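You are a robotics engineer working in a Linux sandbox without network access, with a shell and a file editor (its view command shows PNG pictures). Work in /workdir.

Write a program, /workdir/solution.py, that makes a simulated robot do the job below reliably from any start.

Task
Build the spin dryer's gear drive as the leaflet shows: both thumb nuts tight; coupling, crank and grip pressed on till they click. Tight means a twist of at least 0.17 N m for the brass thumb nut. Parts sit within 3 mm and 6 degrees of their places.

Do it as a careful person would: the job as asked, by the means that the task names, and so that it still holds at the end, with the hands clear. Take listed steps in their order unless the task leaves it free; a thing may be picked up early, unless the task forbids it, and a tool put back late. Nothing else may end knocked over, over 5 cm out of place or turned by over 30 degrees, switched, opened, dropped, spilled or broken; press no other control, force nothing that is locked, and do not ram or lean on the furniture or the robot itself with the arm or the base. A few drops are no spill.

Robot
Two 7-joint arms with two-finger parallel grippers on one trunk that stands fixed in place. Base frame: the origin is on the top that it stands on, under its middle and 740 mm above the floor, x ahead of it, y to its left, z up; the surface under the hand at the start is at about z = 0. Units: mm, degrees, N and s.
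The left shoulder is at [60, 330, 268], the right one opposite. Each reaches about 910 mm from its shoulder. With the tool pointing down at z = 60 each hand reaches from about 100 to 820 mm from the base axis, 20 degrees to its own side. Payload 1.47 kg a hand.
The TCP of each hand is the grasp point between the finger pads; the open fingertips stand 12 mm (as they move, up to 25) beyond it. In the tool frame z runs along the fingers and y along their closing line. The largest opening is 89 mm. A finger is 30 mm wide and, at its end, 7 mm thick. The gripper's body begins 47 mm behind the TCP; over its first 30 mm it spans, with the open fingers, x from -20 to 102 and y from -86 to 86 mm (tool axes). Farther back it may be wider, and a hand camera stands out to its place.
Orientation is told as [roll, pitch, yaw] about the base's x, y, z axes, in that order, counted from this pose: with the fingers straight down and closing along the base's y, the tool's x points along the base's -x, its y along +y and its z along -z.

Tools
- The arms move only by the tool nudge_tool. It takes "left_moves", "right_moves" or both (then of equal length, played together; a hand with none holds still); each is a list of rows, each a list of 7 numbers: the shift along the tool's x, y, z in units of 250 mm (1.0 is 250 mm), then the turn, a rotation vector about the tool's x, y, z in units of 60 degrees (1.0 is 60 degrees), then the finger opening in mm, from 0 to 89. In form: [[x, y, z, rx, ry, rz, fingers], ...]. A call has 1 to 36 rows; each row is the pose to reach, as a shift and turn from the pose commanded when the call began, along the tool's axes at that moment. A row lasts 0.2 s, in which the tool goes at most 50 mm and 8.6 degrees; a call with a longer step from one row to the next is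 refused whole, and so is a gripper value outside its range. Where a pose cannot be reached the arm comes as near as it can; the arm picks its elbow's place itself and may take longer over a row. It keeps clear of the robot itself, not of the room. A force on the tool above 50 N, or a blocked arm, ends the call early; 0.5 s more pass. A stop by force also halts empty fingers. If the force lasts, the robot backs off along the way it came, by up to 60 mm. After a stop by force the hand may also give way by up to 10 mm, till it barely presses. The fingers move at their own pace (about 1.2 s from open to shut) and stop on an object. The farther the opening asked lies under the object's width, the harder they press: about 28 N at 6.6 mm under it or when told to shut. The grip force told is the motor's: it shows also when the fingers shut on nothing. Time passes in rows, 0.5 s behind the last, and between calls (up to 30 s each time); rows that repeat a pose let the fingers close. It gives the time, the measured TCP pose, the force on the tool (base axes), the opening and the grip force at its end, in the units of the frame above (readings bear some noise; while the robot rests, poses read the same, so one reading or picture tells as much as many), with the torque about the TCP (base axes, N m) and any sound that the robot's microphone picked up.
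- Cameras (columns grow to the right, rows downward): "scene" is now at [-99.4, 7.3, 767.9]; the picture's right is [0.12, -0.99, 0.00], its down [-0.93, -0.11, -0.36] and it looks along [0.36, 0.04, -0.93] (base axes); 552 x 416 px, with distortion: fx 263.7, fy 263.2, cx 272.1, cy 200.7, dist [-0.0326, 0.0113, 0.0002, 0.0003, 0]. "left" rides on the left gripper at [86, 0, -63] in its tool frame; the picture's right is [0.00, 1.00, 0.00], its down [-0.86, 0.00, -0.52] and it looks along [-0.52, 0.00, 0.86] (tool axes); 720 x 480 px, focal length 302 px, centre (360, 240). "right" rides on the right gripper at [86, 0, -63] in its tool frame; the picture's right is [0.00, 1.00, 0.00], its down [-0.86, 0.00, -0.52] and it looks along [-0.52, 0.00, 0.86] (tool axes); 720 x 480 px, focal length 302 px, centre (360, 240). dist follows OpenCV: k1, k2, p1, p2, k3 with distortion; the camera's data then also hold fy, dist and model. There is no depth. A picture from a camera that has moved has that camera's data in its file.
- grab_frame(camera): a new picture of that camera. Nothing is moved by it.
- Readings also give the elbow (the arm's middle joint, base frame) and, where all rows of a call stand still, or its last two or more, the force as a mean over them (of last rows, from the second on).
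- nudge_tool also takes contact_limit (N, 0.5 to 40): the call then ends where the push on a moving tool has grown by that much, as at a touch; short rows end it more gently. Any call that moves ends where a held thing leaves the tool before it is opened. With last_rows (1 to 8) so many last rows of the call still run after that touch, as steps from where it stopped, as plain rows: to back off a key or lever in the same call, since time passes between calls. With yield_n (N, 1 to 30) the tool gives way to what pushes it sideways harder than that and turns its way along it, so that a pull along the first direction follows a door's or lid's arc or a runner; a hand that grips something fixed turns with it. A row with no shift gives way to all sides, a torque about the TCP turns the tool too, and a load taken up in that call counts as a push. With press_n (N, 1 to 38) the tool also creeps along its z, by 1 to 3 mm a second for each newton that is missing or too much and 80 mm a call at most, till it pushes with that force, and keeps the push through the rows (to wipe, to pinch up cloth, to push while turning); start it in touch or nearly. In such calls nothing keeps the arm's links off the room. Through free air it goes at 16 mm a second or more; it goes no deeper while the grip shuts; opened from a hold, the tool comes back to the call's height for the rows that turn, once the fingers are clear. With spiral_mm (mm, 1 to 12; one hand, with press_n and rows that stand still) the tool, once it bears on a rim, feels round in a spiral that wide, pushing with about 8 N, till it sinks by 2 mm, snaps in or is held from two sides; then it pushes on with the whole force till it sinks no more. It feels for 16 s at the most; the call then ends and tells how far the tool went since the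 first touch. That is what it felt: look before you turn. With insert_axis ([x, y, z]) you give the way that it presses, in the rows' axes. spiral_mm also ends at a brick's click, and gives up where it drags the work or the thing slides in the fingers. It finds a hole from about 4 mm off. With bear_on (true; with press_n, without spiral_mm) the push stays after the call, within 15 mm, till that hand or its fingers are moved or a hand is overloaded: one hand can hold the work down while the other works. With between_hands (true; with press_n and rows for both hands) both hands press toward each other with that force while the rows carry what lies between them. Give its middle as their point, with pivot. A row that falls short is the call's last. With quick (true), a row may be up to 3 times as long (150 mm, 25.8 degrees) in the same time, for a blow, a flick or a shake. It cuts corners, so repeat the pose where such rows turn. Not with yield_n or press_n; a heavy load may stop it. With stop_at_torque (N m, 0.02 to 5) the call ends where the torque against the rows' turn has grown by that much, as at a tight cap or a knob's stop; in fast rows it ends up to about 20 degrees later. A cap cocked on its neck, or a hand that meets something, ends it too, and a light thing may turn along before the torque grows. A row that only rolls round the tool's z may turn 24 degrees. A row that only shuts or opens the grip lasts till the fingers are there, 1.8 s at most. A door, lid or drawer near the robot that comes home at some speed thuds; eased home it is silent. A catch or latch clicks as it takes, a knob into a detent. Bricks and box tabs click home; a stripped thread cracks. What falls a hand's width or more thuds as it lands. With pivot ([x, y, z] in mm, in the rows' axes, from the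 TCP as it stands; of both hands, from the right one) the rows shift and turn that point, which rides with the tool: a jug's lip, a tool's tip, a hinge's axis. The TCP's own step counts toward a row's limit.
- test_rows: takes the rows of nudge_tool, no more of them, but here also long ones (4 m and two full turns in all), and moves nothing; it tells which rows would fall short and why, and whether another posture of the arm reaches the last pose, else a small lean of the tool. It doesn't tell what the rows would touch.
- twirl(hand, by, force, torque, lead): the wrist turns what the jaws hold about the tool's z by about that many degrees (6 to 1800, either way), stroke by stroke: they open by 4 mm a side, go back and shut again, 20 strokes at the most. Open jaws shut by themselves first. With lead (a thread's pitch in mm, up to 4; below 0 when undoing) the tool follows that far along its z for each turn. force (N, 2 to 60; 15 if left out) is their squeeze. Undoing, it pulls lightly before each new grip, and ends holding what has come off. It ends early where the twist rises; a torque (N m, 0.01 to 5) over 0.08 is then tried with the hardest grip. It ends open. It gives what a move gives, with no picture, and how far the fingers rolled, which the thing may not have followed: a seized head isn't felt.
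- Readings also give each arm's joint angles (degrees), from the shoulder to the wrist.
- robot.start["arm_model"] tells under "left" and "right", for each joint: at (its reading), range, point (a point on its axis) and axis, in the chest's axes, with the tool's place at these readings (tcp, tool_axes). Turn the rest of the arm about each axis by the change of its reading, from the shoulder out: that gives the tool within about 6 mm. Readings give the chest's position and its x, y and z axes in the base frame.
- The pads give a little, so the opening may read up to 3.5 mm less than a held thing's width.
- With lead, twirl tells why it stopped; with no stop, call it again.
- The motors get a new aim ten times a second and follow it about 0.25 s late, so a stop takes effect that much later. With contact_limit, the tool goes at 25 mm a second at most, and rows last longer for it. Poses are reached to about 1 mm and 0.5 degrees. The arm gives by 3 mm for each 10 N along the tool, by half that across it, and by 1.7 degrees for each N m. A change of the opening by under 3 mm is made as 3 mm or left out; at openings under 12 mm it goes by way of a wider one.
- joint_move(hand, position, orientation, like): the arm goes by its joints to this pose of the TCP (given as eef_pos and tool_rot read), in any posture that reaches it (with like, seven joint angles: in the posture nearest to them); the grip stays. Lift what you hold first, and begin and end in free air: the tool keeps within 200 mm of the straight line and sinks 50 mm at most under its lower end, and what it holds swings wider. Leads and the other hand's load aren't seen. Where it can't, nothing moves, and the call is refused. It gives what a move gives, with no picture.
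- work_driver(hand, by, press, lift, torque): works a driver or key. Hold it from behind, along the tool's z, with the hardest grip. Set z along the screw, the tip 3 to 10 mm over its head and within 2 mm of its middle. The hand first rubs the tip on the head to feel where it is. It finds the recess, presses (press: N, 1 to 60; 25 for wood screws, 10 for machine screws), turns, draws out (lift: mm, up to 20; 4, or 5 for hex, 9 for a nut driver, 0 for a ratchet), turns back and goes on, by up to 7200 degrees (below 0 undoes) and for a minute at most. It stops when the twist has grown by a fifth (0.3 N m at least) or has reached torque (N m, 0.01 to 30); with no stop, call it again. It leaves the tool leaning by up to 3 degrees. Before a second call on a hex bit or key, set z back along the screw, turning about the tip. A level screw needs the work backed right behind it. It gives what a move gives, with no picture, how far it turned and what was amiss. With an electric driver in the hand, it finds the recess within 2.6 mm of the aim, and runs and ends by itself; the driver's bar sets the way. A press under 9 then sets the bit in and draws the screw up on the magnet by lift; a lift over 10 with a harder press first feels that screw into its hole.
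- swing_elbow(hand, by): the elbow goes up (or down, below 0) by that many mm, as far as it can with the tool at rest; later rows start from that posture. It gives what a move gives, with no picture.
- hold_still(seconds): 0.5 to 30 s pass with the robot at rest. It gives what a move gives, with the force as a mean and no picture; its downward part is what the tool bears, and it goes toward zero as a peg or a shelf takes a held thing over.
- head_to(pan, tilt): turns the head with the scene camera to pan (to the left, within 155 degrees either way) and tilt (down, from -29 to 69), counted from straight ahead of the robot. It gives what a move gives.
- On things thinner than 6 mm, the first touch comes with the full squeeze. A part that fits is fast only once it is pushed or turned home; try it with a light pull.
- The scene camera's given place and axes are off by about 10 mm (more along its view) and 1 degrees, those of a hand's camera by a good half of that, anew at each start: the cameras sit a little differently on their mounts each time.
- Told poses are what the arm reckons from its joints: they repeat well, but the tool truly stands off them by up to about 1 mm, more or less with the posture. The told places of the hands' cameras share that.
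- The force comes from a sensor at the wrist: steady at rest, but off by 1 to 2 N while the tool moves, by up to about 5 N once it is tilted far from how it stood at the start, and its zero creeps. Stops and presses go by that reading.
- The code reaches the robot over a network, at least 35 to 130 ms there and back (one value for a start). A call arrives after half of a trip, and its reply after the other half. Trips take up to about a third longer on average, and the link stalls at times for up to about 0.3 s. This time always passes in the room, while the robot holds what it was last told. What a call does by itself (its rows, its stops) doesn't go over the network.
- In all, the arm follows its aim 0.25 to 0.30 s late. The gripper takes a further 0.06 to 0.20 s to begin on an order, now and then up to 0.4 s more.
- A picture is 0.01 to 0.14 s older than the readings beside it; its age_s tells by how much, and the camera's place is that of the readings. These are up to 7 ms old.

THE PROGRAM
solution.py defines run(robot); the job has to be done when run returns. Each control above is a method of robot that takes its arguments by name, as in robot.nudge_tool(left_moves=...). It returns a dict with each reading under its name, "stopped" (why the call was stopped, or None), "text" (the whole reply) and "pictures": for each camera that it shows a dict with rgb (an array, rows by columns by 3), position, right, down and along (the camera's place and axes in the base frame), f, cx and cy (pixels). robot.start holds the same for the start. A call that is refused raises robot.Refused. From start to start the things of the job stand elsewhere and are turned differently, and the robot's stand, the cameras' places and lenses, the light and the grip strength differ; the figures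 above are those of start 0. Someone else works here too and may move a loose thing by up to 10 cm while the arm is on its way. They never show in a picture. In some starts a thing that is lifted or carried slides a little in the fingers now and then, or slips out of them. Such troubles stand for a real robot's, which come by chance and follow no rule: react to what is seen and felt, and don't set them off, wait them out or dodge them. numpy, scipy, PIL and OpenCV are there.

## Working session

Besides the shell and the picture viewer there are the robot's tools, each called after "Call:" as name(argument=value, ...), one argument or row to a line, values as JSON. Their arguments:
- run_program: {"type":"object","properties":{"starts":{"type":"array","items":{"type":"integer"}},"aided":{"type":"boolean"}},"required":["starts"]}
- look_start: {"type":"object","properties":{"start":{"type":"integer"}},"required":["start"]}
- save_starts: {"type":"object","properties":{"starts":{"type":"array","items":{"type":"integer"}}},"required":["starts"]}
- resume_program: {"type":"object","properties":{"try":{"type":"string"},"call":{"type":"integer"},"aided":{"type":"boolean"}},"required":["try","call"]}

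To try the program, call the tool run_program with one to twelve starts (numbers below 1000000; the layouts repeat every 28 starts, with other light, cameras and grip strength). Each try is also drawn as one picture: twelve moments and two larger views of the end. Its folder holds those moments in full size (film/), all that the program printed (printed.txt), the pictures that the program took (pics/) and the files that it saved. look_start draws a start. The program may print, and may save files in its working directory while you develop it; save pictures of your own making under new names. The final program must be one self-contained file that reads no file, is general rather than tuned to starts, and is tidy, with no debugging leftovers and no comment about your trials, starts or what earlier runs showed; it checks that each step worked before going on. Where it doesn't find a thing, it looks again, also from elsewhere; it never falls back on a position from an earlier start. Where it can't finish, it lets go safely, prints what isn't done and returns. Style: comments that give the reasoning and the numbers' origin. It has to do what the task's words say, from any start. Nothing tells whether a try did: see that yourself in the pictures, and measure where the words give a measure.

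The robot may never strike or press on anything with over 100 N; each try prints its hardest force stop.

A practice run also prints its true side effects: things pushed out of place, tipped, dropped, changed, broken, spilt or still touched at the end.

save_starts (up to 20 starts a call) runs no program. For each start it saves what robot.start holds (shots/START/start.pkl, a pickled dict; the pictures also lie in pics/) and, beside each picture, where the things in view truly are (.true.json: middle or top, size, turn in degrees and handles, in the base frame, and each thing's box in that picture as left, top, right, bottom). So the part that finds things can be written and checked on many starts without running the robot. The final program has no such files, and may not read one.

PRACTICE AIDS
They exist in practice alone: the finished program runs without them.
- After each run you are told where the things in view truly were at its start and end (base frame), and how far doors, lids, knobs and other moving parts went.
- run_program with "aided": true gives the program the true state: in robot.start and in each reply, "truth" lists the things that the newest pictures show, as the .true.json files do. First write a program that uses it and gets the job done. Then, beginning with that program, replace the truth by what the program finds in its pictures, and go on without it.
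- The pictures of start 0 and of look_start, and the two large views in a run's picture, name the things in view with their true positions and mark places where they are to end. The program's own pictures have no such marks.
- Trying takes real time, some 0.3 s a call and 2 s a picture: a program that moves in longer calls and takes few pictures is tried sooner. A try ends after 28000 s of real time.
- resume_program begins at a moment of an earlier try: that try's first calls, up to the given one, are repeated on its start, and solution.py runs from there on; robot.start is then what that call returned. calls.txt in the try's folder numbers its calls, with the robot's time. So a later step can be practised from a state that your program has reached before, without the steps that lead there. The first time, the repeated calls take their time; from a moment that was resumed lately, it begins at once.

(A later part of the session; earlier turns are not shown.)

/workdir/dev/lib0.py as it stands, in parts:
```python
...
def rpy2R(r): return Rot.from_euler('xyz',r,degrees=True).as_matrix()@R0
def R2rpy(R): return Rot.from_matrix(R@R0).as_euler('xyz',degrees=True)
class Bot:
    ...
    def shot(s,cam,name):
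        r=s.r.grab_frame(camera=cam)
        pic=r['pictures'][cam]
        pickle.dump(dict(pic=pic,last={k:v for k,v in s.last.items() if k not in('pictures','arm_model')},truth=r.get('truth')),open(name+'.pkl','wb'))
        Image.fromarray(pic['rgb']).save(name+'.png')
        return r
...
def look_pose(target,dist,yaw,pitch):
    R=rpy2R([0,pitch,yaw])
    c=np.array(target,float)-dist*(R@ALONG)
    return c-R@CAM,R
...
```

View /workdir/dev/v.png

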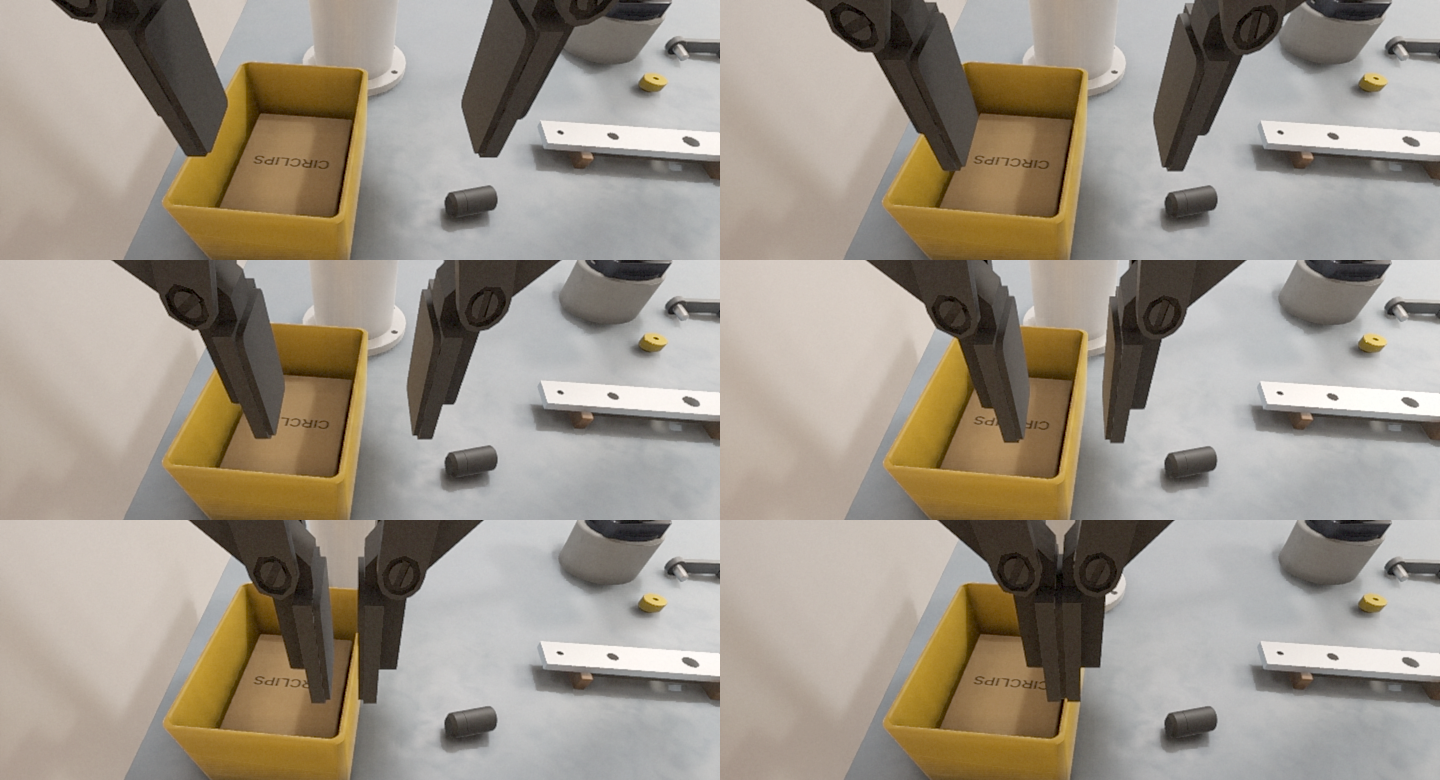

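```bash
cd /workdir && cat >> dev/lib0.py <<'E'
def _rz(a): c,s=np.cos(a),np.sin(a); return np.array([[c,-s,0],[s,c,0],[0,0,1.]])
def _ry(a): c,s=np.cos(a),np.sin(a); return np.array([[c,0,s],[0,1.,0],[-s,0,c]])
OFF=[(0,0,0),(0,0,0),(52.5,0,293),(0,0,0),(-77.5,0,342.5),(-76,0,97),(0,0,149.8)]
LO=np.array([-175,-116,-175,-3,-175,-95,-175.]);HI=np.array([175,118,175,181,175,178,175.])
def fk(h,q):
    sg=1 if h=='right' else -1
    p=np.array([60,-330.*sg,268]);R=np.eye(3);P=[];A=[]
    for j,a in enumerate(np.radians(q)):
        P.append(p);A.append(R[:,1] if j%2 else sg*R[:,2])
        R=R@(_ry(a) if j%2 else _rz(sg*a)); p=p+R@np.array(OFF[j],float)
    return p,R@np.diag([-1.,-1,1]),np.array(P),np.array(A)
def ik(h,p,R):
    sg=1 if h=='right' else -1
    az=np.degrees(np.arctan2(p[1]+330*sg,p[0]-60)); yaw=np.degrees(np.arctan2(-R[1,0],-R[0,0]))
    q=np.array([sg*az,10,0,115,0,55,(sg*(az-yaw-180)+180)%360-180.])
    for it in range(200):
        t,T,P,A=fk(h,q)
        e=np.r_[(np.array(p)-t)/300,Rot.from_matrix(R@T.T).as_rotvec()]
        if np.abs(e).max()<1e-5: break
        J=np.vstack([np.cross(A,t-P).T/300,A.T]); W=np.diag([1,1,.02,1,1,1,1])
        d=np.degrees(W@J.T@np.linalg.solve(J@W@J.T+1e-4*np.eye(6),e)); d*=min(1,15/np.abs(d).max())
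        q=np.clip(q+d,LO+3,HI-3)
    return q,np.abs(e).max()
def jm(b,h,p,R):
    q,e=ik(h,p,R); t0=b.last['time_s']; q0=np.array(b.last[h+'_joint angles'])
    try: b.last=b.r.joint_move(hand=h,position=[float(v) for v in p],orientation=[float(v) for v in R2rpy(R)],like=[float(v) for v in q])
    except b.r.Refused as x: print('REFUSED',p,q.round(),x); return False
    print('jm',h,np.round(p),np.round(R2rpy(R)),'q',q.round(),'got',np.round(b.last[h+'_joint angles']),'e %.4f'%e,'dq %.0f dt %.1f'%(np.abs(q-q0).max(),b.last['time_s']-t0),(np.array(b.last[h+'_eef_pos'])-p).round(1),b.last['stopped'])
    return True
E
cat > dev/ex4.py <<'E'
def run(robot):
    b=Bot(robot)
    jm(b,'left',[300,560,300],rpy2R([0,0,180]))
    h='right'
    jm(b,h,[330,-100,300],rpy2R([0,0,180]))
    p,R=np.array([330,-200,250.]),rpy2R([0,-45,160]); jm(b,h,p,R); b.shot(h,'post0')
    p,R=np.array([200,-230,300.]),rpy2R([0,-50,110]); jm(b,h,p,R); b.shot(h,'post1')
    jm(b,h,[330,0,250],rpy2R([0,0,180]))
    c=np.array([340,15,20.]); k=0
    for yaw,pitch,d in [(180,31,200),(180,0,170),(135,0,170),(90,0,200),(90,31,200),(225,0,170),(270,0,200),(270,31,180),(315,0,170),(180,-30,170)]:
        p,R=look_pose(c,d,yaw,pitch)
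        if jm(b,h,p,R):
            b.last=robot.nudge_tool(right_moves=[[0,0,0,0,0,0,89]]); b.shot(h,f'base{k}');k+=1
    jm(b,h,[330,0,250],rpy2R([0,0,180]))
    p,R=np.array([330,50,330.]),rpy2R([0,-60,100]); jm(b,h,p,R); b.shot(h,'arm0')
E
python3 - <<'E'
import json,pickle,numpy as np,cv2
from scipy import ndimage as ni
for s in range(28):
    T={}
    for c in ['scene','left','right']:
        for t in json.load(open(f'/workdir/shots/{s}/pics/000_{c}.true.json'))['things']:
            if 'bin' in t['name']: T[tuple(t['centre'][:2])]=t['yaw']
    p=pickle.load(open(f'/workdir/shots/{s}/start.pkl','rb'))['pictures']['scene']
    im=p['rgb'].astype(float)+5
    b=np.log(im[...,2]/im[...,0]); b=ni.gaussian_filter(b,1)
    lab,n=ni.label(b>0.75*np.percentile(b,99.8))
    best=None
    for i in range(1,n+1):
        v,u=np.nonzero(lab==i)
        d=p['along']+np.outer((u-p['cx'])/p['f'],p['right'])+np.outer((v-p['cy'])/p['f'],p['down'])
        X=p['position']-d*((p['position'][2]-8)/d[:,2:])
        m=X.mean(0)
        if 100<m[0]<500 and -550<m[1]<350 and (best is None or len(u)>best[0]): best=(len(u),m[:2].round())
    print(s,best,[(int(k[0]),int(k[1]),int(v)) for k,v in sorted(T.items(),key=lambda kv:kv[0][1])])
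E
```

```text
0 (1183, array([218., 203.])) [(489, 737, -93), (269, 751, -88)]
1 (697, array([ 374., -283.])) [(366, 294, -84), (586, 296, -89)]
2 (922, array([ 268., -161.])) []
3 (1120, array([236.,  38.])) [(377, -507, -87), (592, -455, -81)]
4 (899, array([325., 263.])) [(425, 812, -93)]
5 (1067, array([ 320., -288.])) []
6 (1284, array([306., -53.])) [(483, -601, -82), (692, -530, -76)]
7 (866, array([ 317., -301.])) [(543, 266, -88)]
8 (1155, array([ 344., -298.])) [(501, -819, -84)]
9 (1129, array([ 297., -251.])) [(516, 303, -86)]
10 (854, array([240.,  -5.])) []
11 (1401, array([ 319., -271.])) []
12 (582, array([ 313., -210.])) []
13 (988, array([ 300., -229.])) [(356, -797, -96)]
14 (810, array([ 277., -260.])) [(345, -829, -95)]
15 (994, array([ 227., -164.])) [(259, -736, -99), (480, -733, -93)]
16 (1586, array([195., -42.])) [(631, -448, -55)]
17 (856, array([ 297., -293.])) []
18 (1195, array([ 243., -188.])) [(439, -796, -99), (219, -779, -105)]
19 (1370, array([207.,  43.])) [(563, -429, -63), (740, -297, -57)]
20 (1040, array([214.,   1.])) [(414, -612, -98)]
21 (920, array([ 338., -291.])) [(412, -870, -92), (560, 260, -89)]
22 (1133, array([255., -10.])) [(642, -421, -56), (800, -267, -50)]
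23 (1054, array([273.,  84.])) []
24 (972, array([209., -52.])) [(393, -653, -100), (173, -631, -106)]
25 (39, array([233., 161.])) []
26 (587, array([ 362., -229.])) []
27 (533, array([ 323., -320.])) [(291, -925, -102), (634, 162, -99), (417, 198, -94)]
```

```bash
cd /workdir && sed -i 's/c=np.array(\[340,15,20.\])/c=np.array([232,32,20.])/' dev/ex4.py && cat dev/lib0.py dev/ex4.py > solution.py
```

```text
(no output)
```

Call:
run_program(
  starts=[3],
  aided=true,
)

```text
start 3: the program ran to its end; ended at 50 s after 40 calls; force stops 0; side effects: none; picture: runs/007_start3/film.png
truly, at the start (base frame, mm): red pinion middle [104.0, -87.0, 28.0], turned -59.0 degrees; white double gear middle [179.0, 375.0, 16.0], turned -85.0 degrees; black spacer middle [170.0, 32.0, 7.0], turned 162.0 degrees; yellow crank gear middle [173.0, 263.0, 31.0], turned 106.0 degrees; silver bridge plate middle [310.0, -170.0, 18.0], turned -73.0 degrees; brass thumb nut middle [347.0, 98.0, 7.0], turned 168.0 degrees; brass thumb nut middle [245.0, -263.0, 7.0], turned 166.0 degrees; green coupling middle [116.0, 6.0, 8.0], turned 25.0 degrees; grey crank middle [187.0, -111.0, 11.0], turned -50.0 degrees; black crank grip middle [314.0, -323.0, 11.0], turned -93.0 degrees; yellow spares bin middle [377.0, -507.0, 35.0], turned -87.0 degrees; yellow spares bin middle [592.0, -455.0, 35.0], turned -81.0 degrees; gear drive leaflet middle [550.0, 77.0, 133.0], turned -76.0 degrees; bridge rest middle [311.0, -173.0, 7.0], turned -73.0 degrees
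truly, at the end (base frame, mm): red pinion middle [104.0, -87.0, 28.0], turned -59.0 degrees; white double gear middle [179.0, 375.0, 16.0], turned -85.0 degrees; black spacer middle [170.0, 32.0, 7.0], turned 162.0 degrees; yellow crank gear middle [173.0, 263.0, 31.0], turned 106.0 degrees; silver bridge plate middle [310.0, -170.0, 18.0], turned -73.0 degrees; brass thumb nut middle [347.0, 98.0, 7.0], turned 168.0 degrees; brass thumb nut middle [245.0, -263.0, 7.0], turned 166.0 degrees; green coupling middle [116.0, 6.0, 8.0], turned 25.0 degrees; grey crank middle [187.0, -111.0, 11.0], turned -50.0 degrees; black crank grip middle [314.0, -323.0, 11.0], turned -93.0 degrees; yellow spares bin middle [203.0, 610.0, 35.0], turned -79.0 degrees; yellow spares bin middle [422.0, 632.0, 35.0], turned -84.0 degrees; gear drive leaflet middle [550.0, 77.0, 133.0], turned -76.0 degrees; bridge rest middle [311.0, -173.0, 7.0], turned -73.0 degrees
e
jm right [ 330. -200.  250.] [  0. -45. 160.] q [ 12.  -2.  -0. 119.  23. 102.  29.] got [ 13.  -2.  -5. 120.  20. 103.  26.] e 0.0000 dq 27 dt 1.4 [ 0.1 -0.1 -0.5] None
jm right [ 200. -230.  300.] [  0. -50. 110.] q [ -8. -53.  -2. 153.  43. 105.  63.] got [-12. -53.  -9. 154.  33. 108.  56.] e 0.0000 dq 51 dt 2.1 [-0.4  0.4 -0.2] None
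jm right [330   0 250] [  0.   0. 180.] q [ 51.  -9.  -0. 123.   0.  66.  51.] got [ 48.  -9.   2. 123.   0.  66.  50.] e 0.0000 dq 63 dt 3.1 [ 0.  -0.9 -0.4] None
jm right [191.  32. 122.] [  0.  31. 180.] q [ 74.  -7.   0. 145. -47.  43. 109.] got [ 75.  -7.   9. 147. -45.  45. 117.] e 0.0000 dq 59 dt 3.0 [0.4 0.4 0.2] None
jm right [234.  32. 103.] [  0.   0. 180.] q [ 64.  -1.   0. 141.   0.  40.  64.] got [ 68.  -1.  -4. 141.  -0.  40.  64.] e 0.0000 dq 53 dt 2.3 [ 0.9  0.  -0.1] None
jm right [233.  31. 103.] [  0.   0. 135.] q [ 64.  -1.  -0. 142.  -0.  40. 109.] got [ 66.  -2.  -2. 142.  -0.  40. 109.] e 0.0000 dq 45 dt 2.0 [ 0.3 -0.3  0.1] None
jm right [232.  15. 128.] [ 0.  0. 90.] q [ 63.  -7.   0. 143.  -0.  44. 153.] got [ 63.  -8.   1. 143.   0.  44. 153.] e 0.0000 dq 44 dt 1.9 [ 0.3  0.  -0.1] None
jm right [232.  73. 122.] [ 0. 31. 90.] q [ 70.  25.  -0. 102. -10.  83. 164.] got [ 71.  25.   1. 102. -10.  84. 166.] e 0.0000 dq 41 dt 2.1 [ 0.9  0.1 -0.1] None
jm right [233.  33. 103.] [   0.    0. -135.] q [ 65.  -1.  -0. 141.  -0.  40.  20.] got [ 61.  -1.   3. 141.   0.  40.  19.] e 0.0000 dq 146 dt 4.0 [ 0.3 -0.5  0.4] None
jm right [232.  49. 128.] [  0.   0. -90.] q [ 66.  -2.   0. 137.   0.  45. -24.] got [ 61.  -2.   4. 137.   0.  45. -25.] e 0.0000 dq 44 dt 2.0 [-0.1 -0.1  0.7] None
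jm right [232.  -9. 102.] [  0.  31. -90.] q [ 80. -17.  -0. 163.  60.   6. -69.] got [ 80. -16. -17. 164.  66.  10. -90.] e 0.0000 dq 60 dt 2.4 [ 0.3 -0.5  0.3] None
jm right [231.  33. 103.] [  0.   0. -45.] q [ 65.  -1.   0. 141.   0.  40. -70.] got [ 69.  -1.  -4. 141.  -0.  40. -70.] e 0.0000 dq 65 dt 2.4 [0.7 0.4 0.7] None
jm right [275.  32.  91.] [  0. -30. 180.] q [ 52.  17.   0. 119.  26.  66.  37.] got [ 50.  17.  -1. 120.  24.  66.  34.] e 0.0000 dq 107 dt 3.3 [ 0.5  0.4 -0.1] None
jm right [330   0 250] [  0.   0. 180.] q [ 51.  -9.  -0. 123.   0.  66.  51.] got [ 52.  -9.  -1. 123.  -0.  66.  51.] e 0.0000 dq 26 dt 1.8 [ 0.4 -0.4  0.4] None
jm right [330.  50. 330.] [  0. -60. 100.] q [ 50. -21.  -0. 133.  69.  46.  87.] got [ 48. -21. -11. 138.  68.  52.  77.] e 0.0000 dq 69 dt 2.3 [ 0.1 -0.1  0.2] None
```

```bash
cd /workdir && python3 -c "
from PIL import Image
import numpy as np
r='runs/007_start3/'
a=[np.array(Image.open(r+f'{k}.png').rotate(180)) for k in ('post0','post1','arm0','base9')]
Image.fromarray(np.vstack([np.hstack(a[:2]),np.hstack(a[2:])])).save('dev/v.png')
a=[np.array(Image.open(r+f'base{k}.png')) for k in (0,1,2,4,6,8)]
Image.fromarray(np.vstack([np.hstack(a[:2]),np.hstack(a[2:4]),np.hstack(a[4:])])).save('dev/v2.png')
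"
```

```text
(no output)
```

View /workdir/dev/v.png

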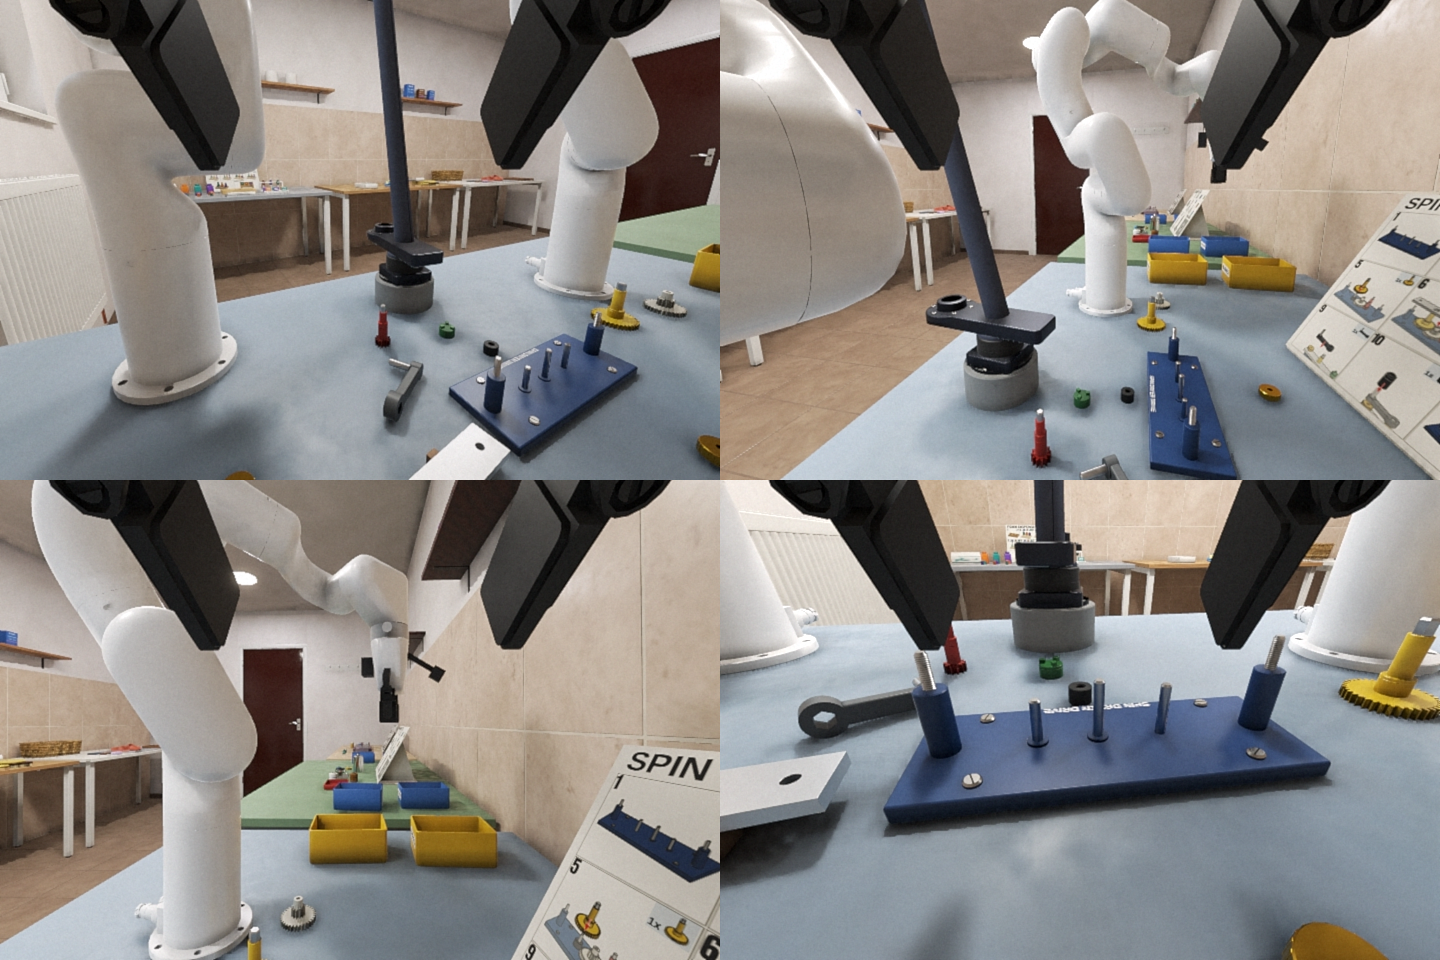

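View /workdir/dev/v2.png

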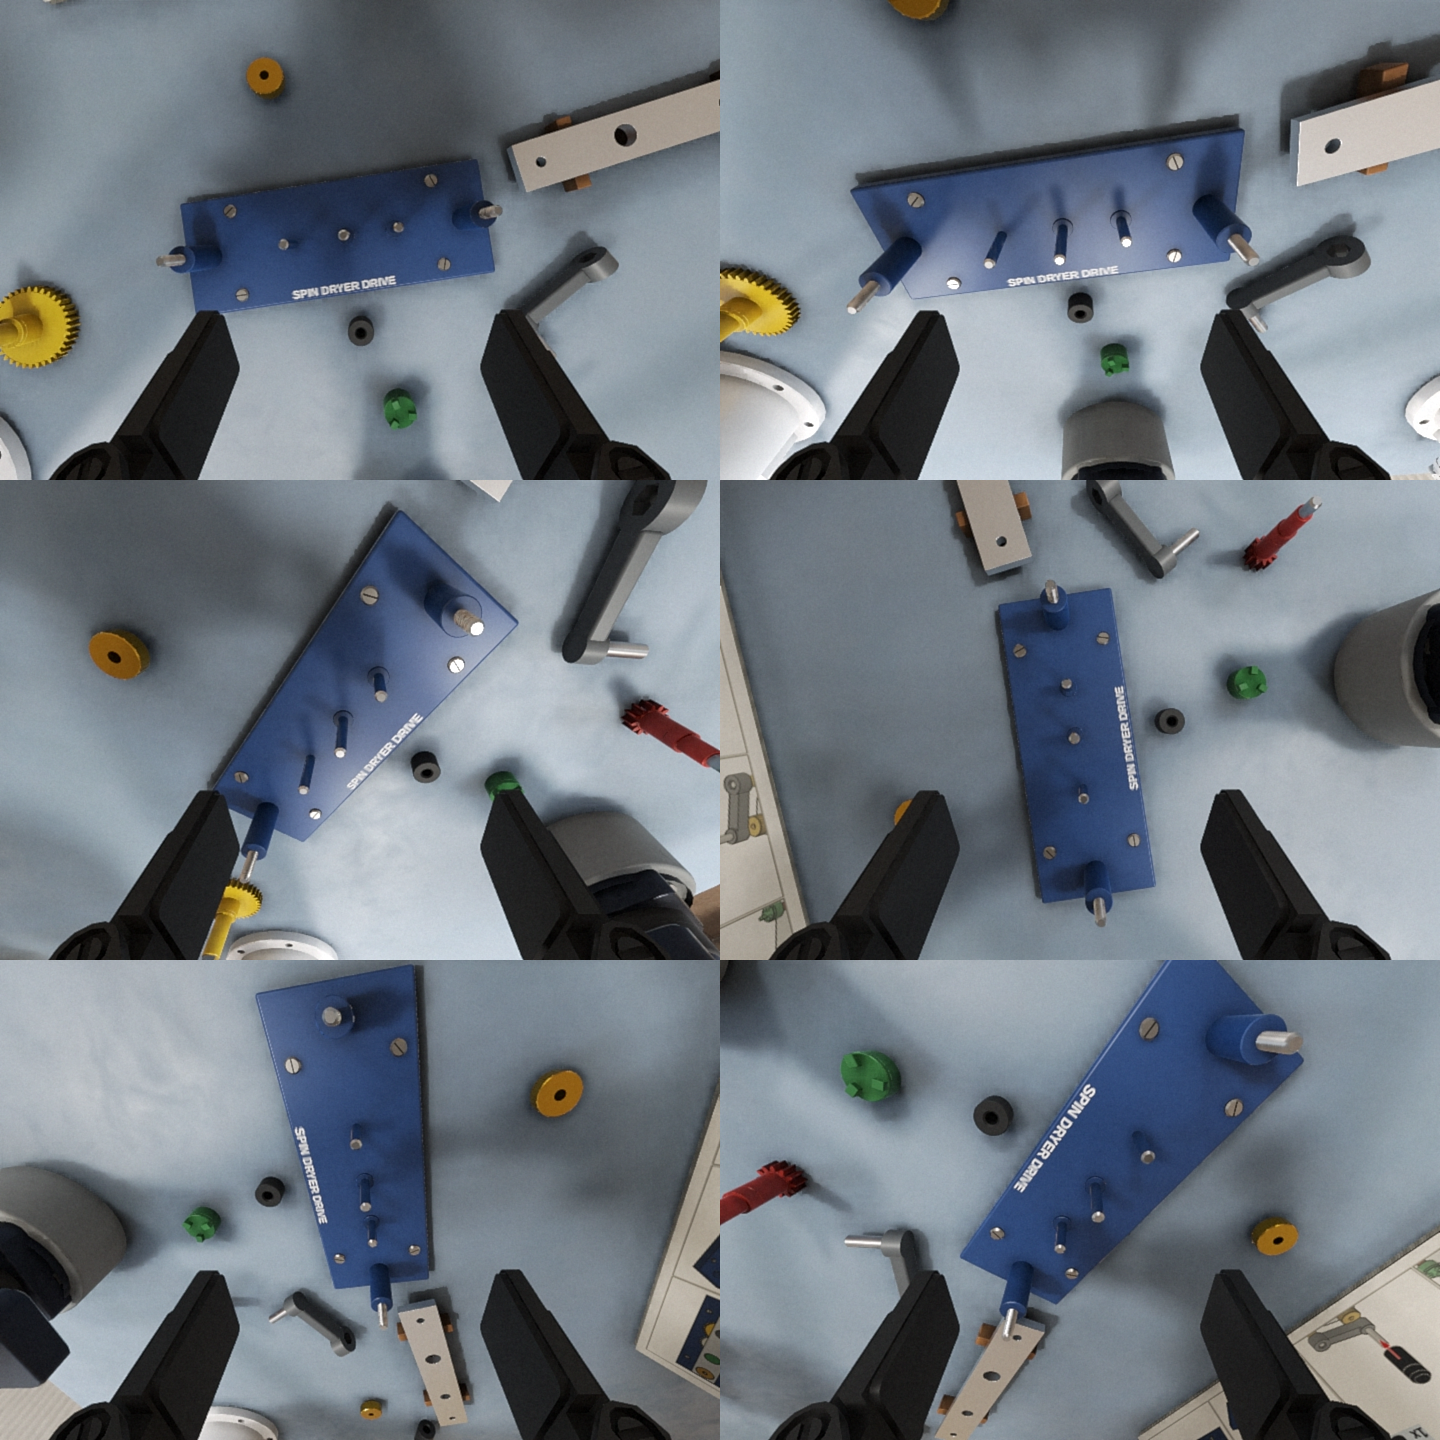

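```bash
cd /workdir && cat > dev/vis0.py <<'E'
import numpy as np, cv2, pickle
from scipy.spatial.transform import Rotation as Rot
from PIL import Image
np.set_printoptions(precision=2,suppress=True,linewidth=170)
R0=np.diag([-1.,1,-1])
def rpy2R(r): return Rot.from_euler('xyz',r,degrees=True).as_matrix()@R0
def rot(v): return Rot.from_rotvec(np.radians(v)).as_matrix()
def Rz(a): return rot([0,0,a])
CAMP=np.array([86.,0,-63]); CAMR=np.array([[0,1,0],[-.8565,0,-.5162],[-.5162,0,.8565]]).T
class V:
    def __init__(s,f):
        d=pickle.load(open(f,'rb')) if isinstance(f,str) else f
        p=d['pic']; s.d=d; s.rgb=p['rgb']; s.img=cv2.GaussianBlur(p['rgb'].astype(np.float32),(0,0),0.6)
        s.R=np.array([p['right'],p['down'],p['along']]).T; s.c=np.array(p['position'],float); s.f=p['f']
    def cam(s,X,m=np.zeros(6)):
        # m: shift (mm) and turn (deg) in the told camera's axes
        return ((X-s.c)@s.R-m[:3])@rot(m[3:])
    def px(s,C): return C[:,:2]/C[:,2:]*s.f+[359.5,239.5]
    def plane(s,uv,z,m=np.zeros(6)):
        d=np.c_[(np.atleast_2d(uv)-[359.5,239.5])/s.f,np.ones(len(np.atleast_2d(uv)))]@(s.R@rot(m[3:])).T; c=s.c+s.R@m[:3]
        return c+d*(z-c[2])/d[:,2:]
def ring(r,z,x=0,y=0,n=40,ph=0):
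    a=np.arange(n)*2*np.pi/n+np.radians(ph); return np.c_[x+r*np.cos(a),y+r*np.sin(a),np.full(n,float(z))]
def lathe(prof,x=0,y=0,n=40,ph=0): return np.vstack([ring(r,z,x,y,n,ph) for r,z in prof])
def box(x0,x1,y0,y1,z0,z1): return np.array([[x,y,z] for x in(x0,x1) for y in (y0,y1) for z in (z0,z1)],float)
def samples(v,shapes,step=2.):
    # shapes: (kind, camera-frame verts); kind: solid / free (silhouette never hidden) / loop / line / mask
    out=[];hulls=[];o=0
    for kind,C in shapes:
        P=v.px(C)
        if kind in('solid','mask','free'):
            i=cv2.convexHull(P.astype(np.float32),returnPoints=False)[:,0]
        else: i=np.arange(len(C))
        hulls.append(P[i] if kind in('solid','mask') else None)
        j=np.roll(i,-1)
        if kind=='line': i,j=i[:-1],j[:-1]
        L=np.linalg.norm(P[j]-P[i],axis=1); cum=np.r_[0,np.cumsum(L)]
        t=np.arange(step/2,cum[-1],step) if kind!='mask' else np.zeros(0)
        k=np.searchsorted(cum,t)-1; a=(t-cum[k])/L[k]
        T=(P[j]-P[i])[k]/L[k,None]
        out.append((i[k]+o,j[k]+o,a,np.c_[T[:,1],-T[:,0]],P[i[k]]+(P[j[k]]-P[i[k]])*a[:,None],kind)); o+=len(C)
    res=[]
    for n,(i,j,a,N,P,kind) in enumerate(out):
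        ok=(P[:,0]>5)&(P[:,0]<714)&(P[:,1]>5)&(P[:,1]<474)
        for m,H in enumerate(hulls):
            if H is None or m==n or (kind!='solid' and shapes[m][0]!='mask'): continue
            E=np.roll(H,-1,0)-H; E/=np.linalg.norm(E,axis=1)[:,None]+1e-9
            D=(P[:,None,0]-H[None,:,0])*E[None,:,1]-(P[:,None,1]-H[None,:,1])*E[None,:,0]
            ok&=D.max(1)>(2.5 if shapes[m][0]=='mask' else 0.3)
        res.append((i[ok],j[ok],a[ok],N[ok],np.full(ok.sum(),n)))
    return [np.concatenate(x) for x in zip(*res)]
def edges(v,P,N,reach):
    t=np.arange(-reach-1,reach+1.01,.5); T=np.c_[-N[:,1],N[:,0]]
    prof=0
    for s in(-1,0,1):
        Q=(P[:,None]+s*T[:,None]+t[None,:,None]*N[:,None]).astype(np.float32)
        prof=prof+cv2.remap(v.img,Q[...,0],Q[...,1],cv2.INTER_LINEAR,borderMode=cv2.BORDER_REPLICATE)/3
    g=np.linalg.norm(prof[:,2:]-prof[:,:-2],axis=2); t=t[1:-1]
    pk=(g[:,1:-1]>=g[:,:-2])&(g[:,1:-1]>g[:,2:])
    k=np.argmax(pk*g[:,1:-1]*np.exp(-(t[1:-1]/reach)**2),axis=1)+1; r=np.arange(len(P))
    a,b,c=g[r,k-1],g[r,k],g[r,k+1]
    off=t[k]+.25*(a-c)/np.minimum(a-2*b+c,-1e-6)
    return off,np.where(pk.any(1),np.clip(b/12,0,1),0)
def fit(views,fn,x0,sig,reaches=(6,4,3,2,2,1.5,1.5),verbose=False):
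    x0=np.array(x0,float);x=x0.copy();sig=np.array(sig,float);free=np.nonzero(sig>0)[0]
    for reach in reaches:
        Js=[];rs=[];ws=[]
        for k,v in enumerate(views):
            sh=fn(x,k,v); i,j,a,N,_=samples(v,sh)
            def pr(sh):
                C=np.vstack([c for _,c in sh]); return v.px(C[i]+(C[j]-C[i])*a[:,None])
            P=pr(sh); off,w=edges(v,P,N,reach)
            J=np.zeros((len(P),len(free)))
            for n,f in enumerate(free):
                y=x.copy();y[f]+=1e-2; J[:,n]=((pr(fn(y,k,v))-P)*N).sum(1)/1e-2
            Js.append(J);rs.append(off);ws.append(w)
        J=np.vstack(Js);r=np.concatenate(rs);w=np.concatenate(ws);d=np.zeros(len(free))
        for it in range(6):
            e=r-J@d; W=w/(1+(e/(reach/4))**2)**(1 if it<3 else 2)
            H=J.T@(J*W[:,None])+np.diag(1/sig[free]**2)
            d=np.linalg.solve(H,J.T@(W*r)+(x0-x)[free]/sig[free]**2)
        x[free]+=d
    if verbose: print('n',len(r),'med',np.median(np.abs(e)).round(3),'inl',(w*(np.abs(e)<.7)).mean().round(2))
    return x
def draw(v,shapes,scale=3,pad=12,gain=1.3):
    i,j,a,N,_=samples(v,shapes,1.5); C=np.vstack([c for _,c in shapes]); P=v.px(C[i]+(C[j]-C[i])*a[:,None])
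    lo=np.maximum(P.min(0)-pad,0).astype(int);hi=np.minimum(P.max(0)+pad,[720,480]).astype(int)
    im=cv2.resize(v.rgb[lo[1]:hi[1],lo[0]:hi[0]],None,fx=scale,fy=scale,interpolation=cv2.INTER_CUBIC)
    im=(255*(im/255.)**(1/gain)).astype(np.uint8)
    for p in ((P-lo+.5)*scale-.5).round().astype(int): im[max(p[1],0):p[1]+1,max(p[0],0):p[0]+1]=(255,0,255)
    return im
def tile(ims,out,W=1600):
    rows=[[]];x=0
    for im in ims:
        if x+im.shape[1]>W and rows[-1]: rows.append([]);x=0
        rows[-1].append(im);x+=im.shape[1]
    W=max(sum(i.shape[1] for i in r) for r in rows)
    H=sum(max(i.shape[0] for i in r) for r in rows);o=np.zeros((H,W,3),np.uint8);y=0
    for r in rows:
        x=0
        for im in r: o[y:y+im.shape[0],x:x+im.shape[1]]=im;x+=im.shape[1]
        y+=max(i.shape[0] for i in r)
    Image.fromarray(o).save(out)
E
cat > dev/geo1.py <<'E'
import sys; sys.path.insert(0,'dev')
from vis0 import *
from scipy.optimize import least_squares
vs={k:V(f'runs/007_start3/base{k}.pkl') for k in range(10)}
# hand-picked: screws (back-left, back-right, front-left, front-right), pins (left, mid, right), studs
obs={0:dict(a=(230,211),b=(431,180),c=(242,295),d=(444,264),p0=(283,244),p1=(344,235),p2=(398,228),s0=(161,261),s1=(497,211),A=(181,205),B=(476,160),D=(495,271)),
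1:dict(a=(195,200),b=(455,162),c=(233,283),d=(454,256),p0=(269,263),p1=(339,260),p2=(406,242),s0=(131,309),s1=(533,258),A=(131,189),B=(524,130),C=(193,298)),
2:dict(a=(240,297),b=(369,115),c=(315,335),d=(457,185),p0=(304,309),p1=(341,271),p2=(381,215),s1=(476,148),B=(400,31),D=(518,142),C=(304,361)),
4:dict(a=(329,373),b=(300,171),c=(414,360),d=(383,158),p0=(363,318),p1=(354,258),p2=(346,205),s0=(381,440),s1=(330,105)),
6:dict(a=(398,86),b=(414,290),c=(293,106),d=(339,298),p0=(356,183),p1=(365,247),p2=(372,281),s0=(330,56),s1=(383,363)),
8:dict(a=(513,148),b=(351,313),c=(429,68),d=(277,273),p0=(427,196),p1=(378,256),p2=(340,288),s0=(577,81),s1=(287,377))}
names=sorted({n for o in obs.values() for n in o})
X0=np.array([np.mean([vs[k].plane(o[n],20)[0] for k,o in obs.items() if n in o],0) for n in names])
def res(x):
    X=x[6:].reshape(-1,3)
    return np.concatenate([(vs[k].px(vs[k].cam(X[[names.index(n) for n in o]],x[:6]))-np.array(list(o.values()))).ravel() for k,o in obs.items()]+[x[:6]/[6,6,6,1,1,1]])
r=least_squares(res,np.r_[np.zeros(6),X0.ravel()]); print(r.x[:6],np.std(r.fun))
X=dict(zip(names,r.x[6:].reshape(-1,3)))
c=(X['a']+X['b']+X['c']+X['d'])/4; u=X['b']+X['d']-X['a']-X['c']; yaw=np.degrees(np.arctan2(u[1],u[0])); print(c,yaw)
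for n in names: print(n,(X[n]-[c[0],c[1],0])@Rz(yaw))
E
python3 dev/geo1.py
```

```text
[-0.01 -0.35  8.47  0.34 -0.17  0.45] 0.5811036866112768
[234.71  47.56  11.57] -81.87849862555818
A [-100.95   37.52    6.91]
B [100.11  37.4    9.01]
C [-99.43 -37.94   9.02]
D [100.62 -37.48   9.05]
a [-67.51  28.02  10.96]
b [67.37 28.01 11.65]
c [-67.28 -28.02  12.07]
d [ 67.42 -28.01  11.61]
p0 [-28.96   0.01  37.05]
p1 [ 6.4  -0.1  41.72]
p2 [38.25 -0.06 33.34]
s0 [-85.25   0.08  60.05]
s1 [85.02  0.23 59.51]
```

```bash
cd /workdir && cat > dev/geo2.py <<'E'
import sys; sys.path.insert(0,'dev')
from vis0 import *
vs=[V(f'runs/007_start3/base{k}.pkl') for k in range(10)]
G=dict(L=100.3,W=37.5,T=9,sx=67.4,sy=28,sr=4.2,sz=10.5,p0=-29.3,p1=6.5,p2=38.5,h0=37,h1=42,h2=33.5,pr=3,q0=-85,q1=85,qr=8,qh=42,tr=3,th=61)
K=list(G)
def model(g):
    S=[('loop',np.array([[-g['L'],-g['W'],g['T']],[g['L'],-g['W'],g['T']],[g['L'],g['W'],g['T']],[-g['L'],g['W'],g['T']]]))]
    for a in(-1,1):
        for b in(-1,1): S.append(('solid',lathe([(g['sr'],g['T']),(g['sr'],g['sz']),(g['sr']*.6,g['sz']+.8)],a*g['sx'],b*g['sy'],24)))
    for k in '012': S.append(('solid',lathe([(g['pr'],g['T']+2),(g['pr'],g['h'+k]-1),(g['pr']-1,g['h'+k])],g['p'+k],0,24)))
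    for k in '01':
        S.append(('mask',lathe([(g['qr'],g['T']),(g['qr'],g['qh'])],g['q'+k])))
        S.append(('loop',ring(g['qr'],g['qh'],g['q'+k])))
        S.append(('solid',lathe([(g['qr'],g['T']),(g['qr'],g['qh'])],g['q'+k])))
        S.append(('free',lathe([(g['tr'],g['qh']),(g['tr'],g['th']-1),(g['tr']-1,g['th'])],g['q'+k],0,24)))
    return [s for s in S if s[0]!='mask']
FM=np.array([[215,308],[245,365],[205,480],[40,480],[190,308]],float)
def fmask(v):
    return [('mask',np.c_[((FM*[s,1]+[(1-s)*360,0])-[360,240])/302.2,np.ones(5)]*50) for s in(1,-1)]
def fn(x,k,v):
    g=dict(zip(K,x[9:9+len(K)])); o=x[9+len(K)+3*k:][:3]
    return [(kd,v.cam(X@Rz(x[8]).T+[x[6],x[7],0]+o,x[:6])) for kd,X in model(g)]+fmask(v)
x0=np.r_[0,-.35,8.47,.34,-.17,.45,234.7,47.56,-81.88,list(G.values()),np.zeros(30)]
sig=np.r_[5,5,5,1,1,1,3,3,1,np.full(len(K),1.5),np.full(30,.03)]
x=fit(vs,fn,x0,sig,reaches=(3,2,2,1.5,1.5),verbose=True)
print(x[:9]); print({k:round(float(v),2) for k,v in zip(K,x[9:])}); print(x[9+len(K):].reshape(-1,3).T)
tile([draw(vs[k],fn(x,k,vs[k]),3) for k in (1,9)],'dev/v.png')
E
time python3 dev/geo2.py
```

```text
n 9667 med 0.385 inl 0.68
[ -0.07   0.27   5.19   0.54  -0.12   0.31 234.69  47.7  -81.78]
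{'L': 102.02, 'W': 38.28, 'T': 10.11, 'sx': 68.55, 'sy': 28.46, 'sr': 3.49, 'sz': 12.53, 'p0': -29.55, 'p1': 6.17, 'p2': 38.96, 'h0': 38.92, 'h1': 43.67, 'h2': 35.42, 'pr': 2.81, 'q0': -86.31, 'q1': 86.28, 'qr': 7.78, 'qh': 43.7, 'tr': 2.92, 'th': 61.63}
[[ 0.01 -0.01 -0.01  0.01  0.   -0.01  0.    0.01 -0.01 -0.  ]
 [-0.01  0.01 -0.01 -0.   -0.01  0.   -0.   -0.01  0.01  0.01]
 [ 0.    0.    0.    0.    0.01 -0.    0.   -0.01 -0.    0.  ]]
real	0m4.288s
user	0m4.967s
sys	0m0.108s
```

View /workdir/dev/v.png

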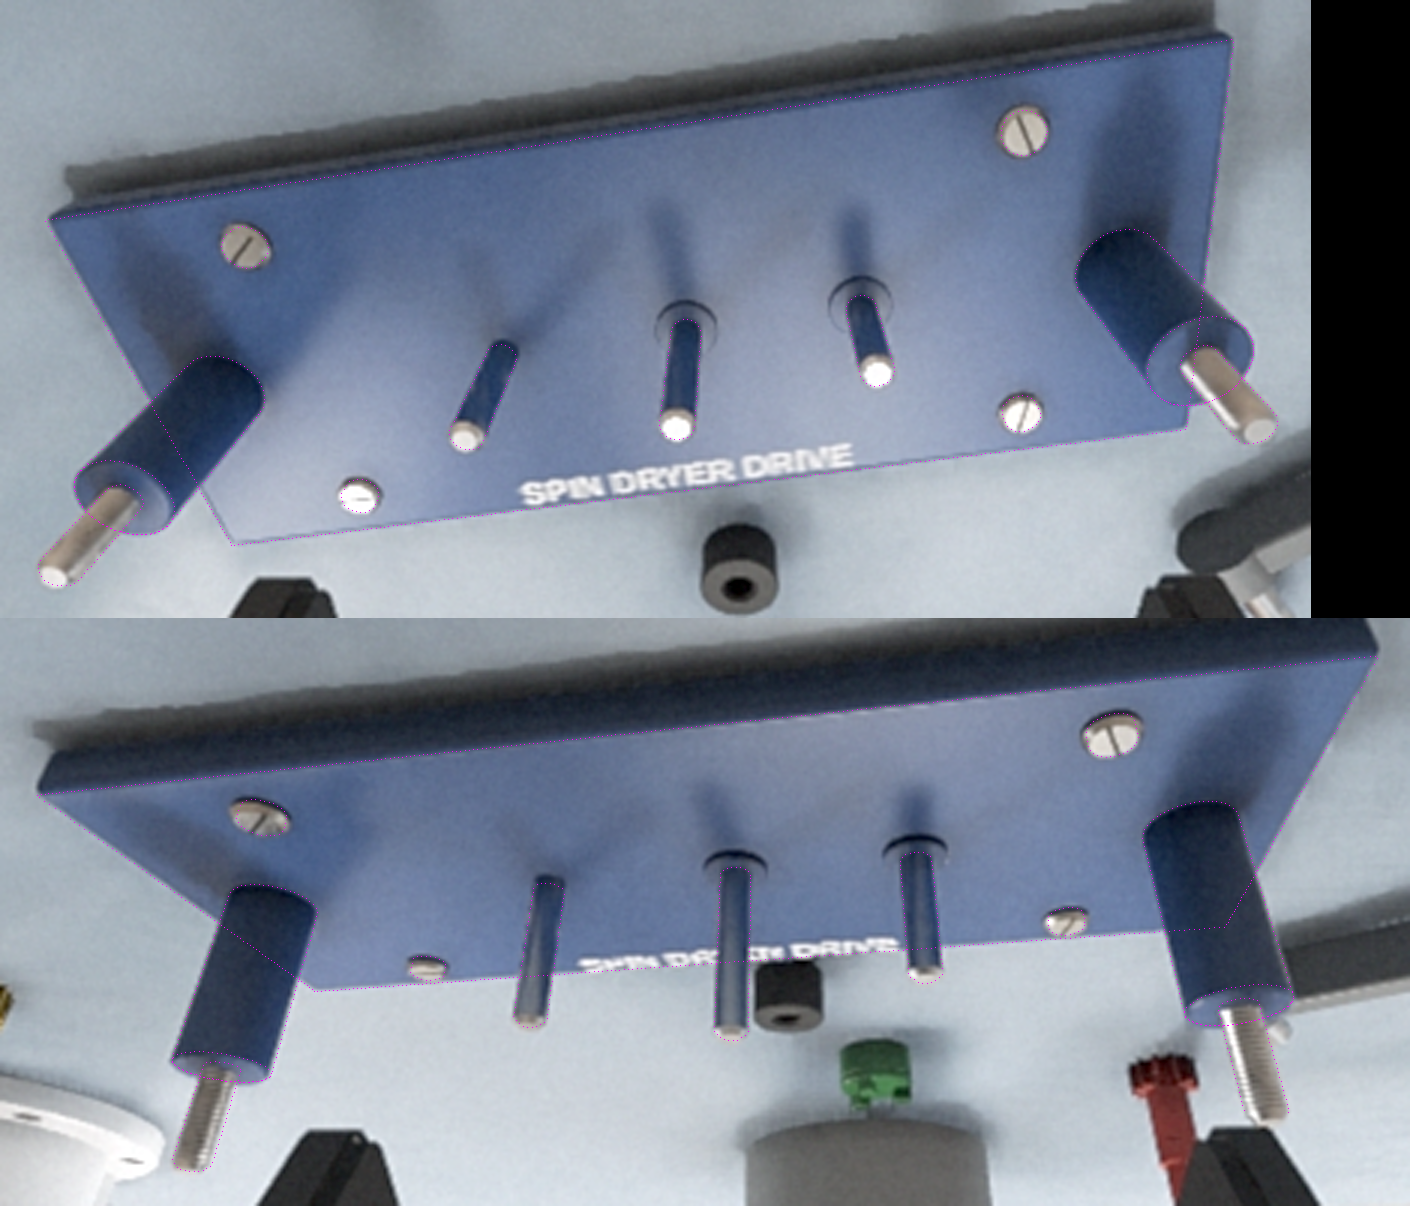

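```bash
cd /workdir && cat > dev/geo3.py <<'E'
import sys; sys.path.insert(0,'dev')
from vis0 import *
r='runs/005_start4/'
FM=np.array([[215,308],[245,365],[205,480],[40,480],[190,308]],float)
def measure(name,files,G,model,pose,fixed=(),m0=np.zeros(6),show=None,scale=3,tilt=False):
    vs=[V(r+f+'.pkl') for f in files]; K=list(G)
    def fn(x,k,v):
        g=dict(zip(K,x[9:9+len(K)])); o=x[9+len(K)+3*k:][:3]
        return [(kd,v.cam(X@Rz(x[8]).T+[x[6],x[7],0]+o,x[:6])) for kd,X in model(g)]
    x0=np.r_[m0,pose,list(G.values()),np.zeros(3*len(vs))]
    sig=np.r_[5,5,5,.3,.3,.3,.5,.5,5,np.zeros(len(K)),np.full(3*len(vs),.03)]
    x=fit(vs,fn,x0,sig,reaches=(10,8,6,4,3,2))
    sig[9:9+len(K)]=[0 if k in fixed else 1 for k in K]; sig[:6]=[1,1,1,.1,.1,.1]
    x=fit(vs,fn,x,sig,reaches=(3,3,2,2,1.5,1.5),verbose=True)
    print(name,x[:9],{k:round(float(v),2) for k,v in zip(K,x[9:])})
    return x,[draw(vs[k],fn(x,k,vs[k]),scale) for k in (show or range(len(vs)))]
if __name__=='__main__':
    def bridge(g):
        S=[('loop',np.array([[-g['L'],-g['W'],21],[g['L'],-g['W'],21],[g['L'],g['W'],21],[-g['L'],g['W'],21]]))]
        for k in '0123': S.append(('loop',ring(g['r'+k],21,g['x'+k])))
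        return S
    x,a=measure('bridge',['bri0'],dict(L=103,W=16,x0=-87,x1=-29.8,x2=39.2,x3=87,r0=3.3,r1=7,r2=5,r3=3.3),bridge,[463,-4,-60],fixed=['L'])
    def yel(g):
        return [('solid',lathe([(g['r1'],8),(g['r1'],g['z1'])])),('solid',lathe([(g['r2'],g['z1']),(g['r2'],g['z2'])])),
        ('solid',lathe([(g['r3'],g['z2']),(g['r3'],g['z3']),(g['r4'],62)],n=6)),('loop',ring(g['r4'],62,n=6)),('loop',ring(g['r2'],g['z2'])),('loop',gear(36,g['zg']))]
    def gear(n,z,ph=0):
        rp=.75*n; a=np.radians(360/n*(np.arange(n)[:,None]+[-.3,-.22,-.08,.08,.22,.3])+ph).ravel(); rr=np.tile(rp+np.array([-1.9,0,1.5,1.5,0,-1.9]),n)
        return np.c_[rr*np.cos(a),rr*np.sin(a),np.full(len(a),z)]
    x,b=measure('yellow',[f'yel{k}' for k in range(4)],dict(r1=9,z1=20,r2=6.5,z2=52,r3=5.8,z3=60,r4=4.5,zg=8),yel,[400,487,-23],m0=np.array([-6,0,3,0,0,0.]))
    m=x[:6]
    def pin(g):
        return [('solid',lathe([(g['r1'],8),(g['r1'],g['z1'])])),('solid',lathe([(g['r2'],g['z1']),(g['r2'],g['z2'])])),
        ('solid',lathe([(g['r3'],g['z2']),(g['r3'],g['z3']),(g['r4'],56)])),('loop',ring(g['r4'],56)),('loop',ring(g['r1'],g['z1'])),('loop',ring(g['r2'],g['z2'])),('loop',gear(12,g['zg']))]
    x,c=measure('pinion',[f'pin{k}' for k in range(4)],dict(r1=6.3,z1=32,r2=5,z2=47,r3=3.6,z3=55,r4=2.8,zg=8),pin,[446,369,42],m0=m,scale=4)
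    def whi(g):
        return [('solid',lathe([(g['r1'],g['z1']),(g['r1'],32)])),('loop',ring(g['r1'],32)),('loop',ring(g['rh'],32)),('loop',gear(32,g['zg'],g['ph'])),('loop',gear(12,g['z1'],g['ph2']))]
    x,d=measure('white',['whi0','whi1'],dict(r1=6,z1=20,rh=3.5,zg=8,ph=0,ph2=0),whi,[231,366,25],m0=m)
    tile(a+b+c+d,'dev/v.png')
E
time python3 dev/geo3.py
```

```text
n 511 med 0.109 inl 1.0
bridge [  4.21  -2.12  -8.8    0.04   0.04  -0.   463.03  -4.01 -60.97] {'L': 103.0, 'W': 16.16, 'x0': -87.73, 'x1': -29.97, 'x2': 39.78, 'x3': 87.92, 'r0': 3.22, 'r1': 7.08, 'r2': 5.05, 'r3': 3.18}
n 1952 med 0.757 inl 0.16
yellow [ -5.67   0.94  -1.25   0.07   0.16  -0.02 399.56 487.02 -22.76] {'r1': 9.7, 'z1': 20.24, 'r2': 6.49, 'z2': 51.66, 'r3': 5.69, 'z3': 60.01, 'r4': 4.46, 'zg': 8.32}
n 1068 med 0.676 inl 0.18
pinion [ -4.89   2.36  -5.61   0.     0.06  -0.11 446.18 368.41  30.91] {'r1': 6.32, 'z1': 32.06, 'r2': 5.46, 'z2': 46.79, 'r3': 3.18, 'z3': 54.98, 'r4': 3.01, 'zg': 8.08}
n 895 med 0.858 inl 0.22
white [ -5.33   1.17 -25.24   0.02   0.06  -0.03 231.02 366.04  24.52] {'r1': 5.85, 'z1': 20.99, 'rh': 3.77, 'zg': 8.14, 'ph': 0.02, 'ph2': -0.05}
real	0m2.133s
user	0m2.615s
sys	0m0.048s
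```

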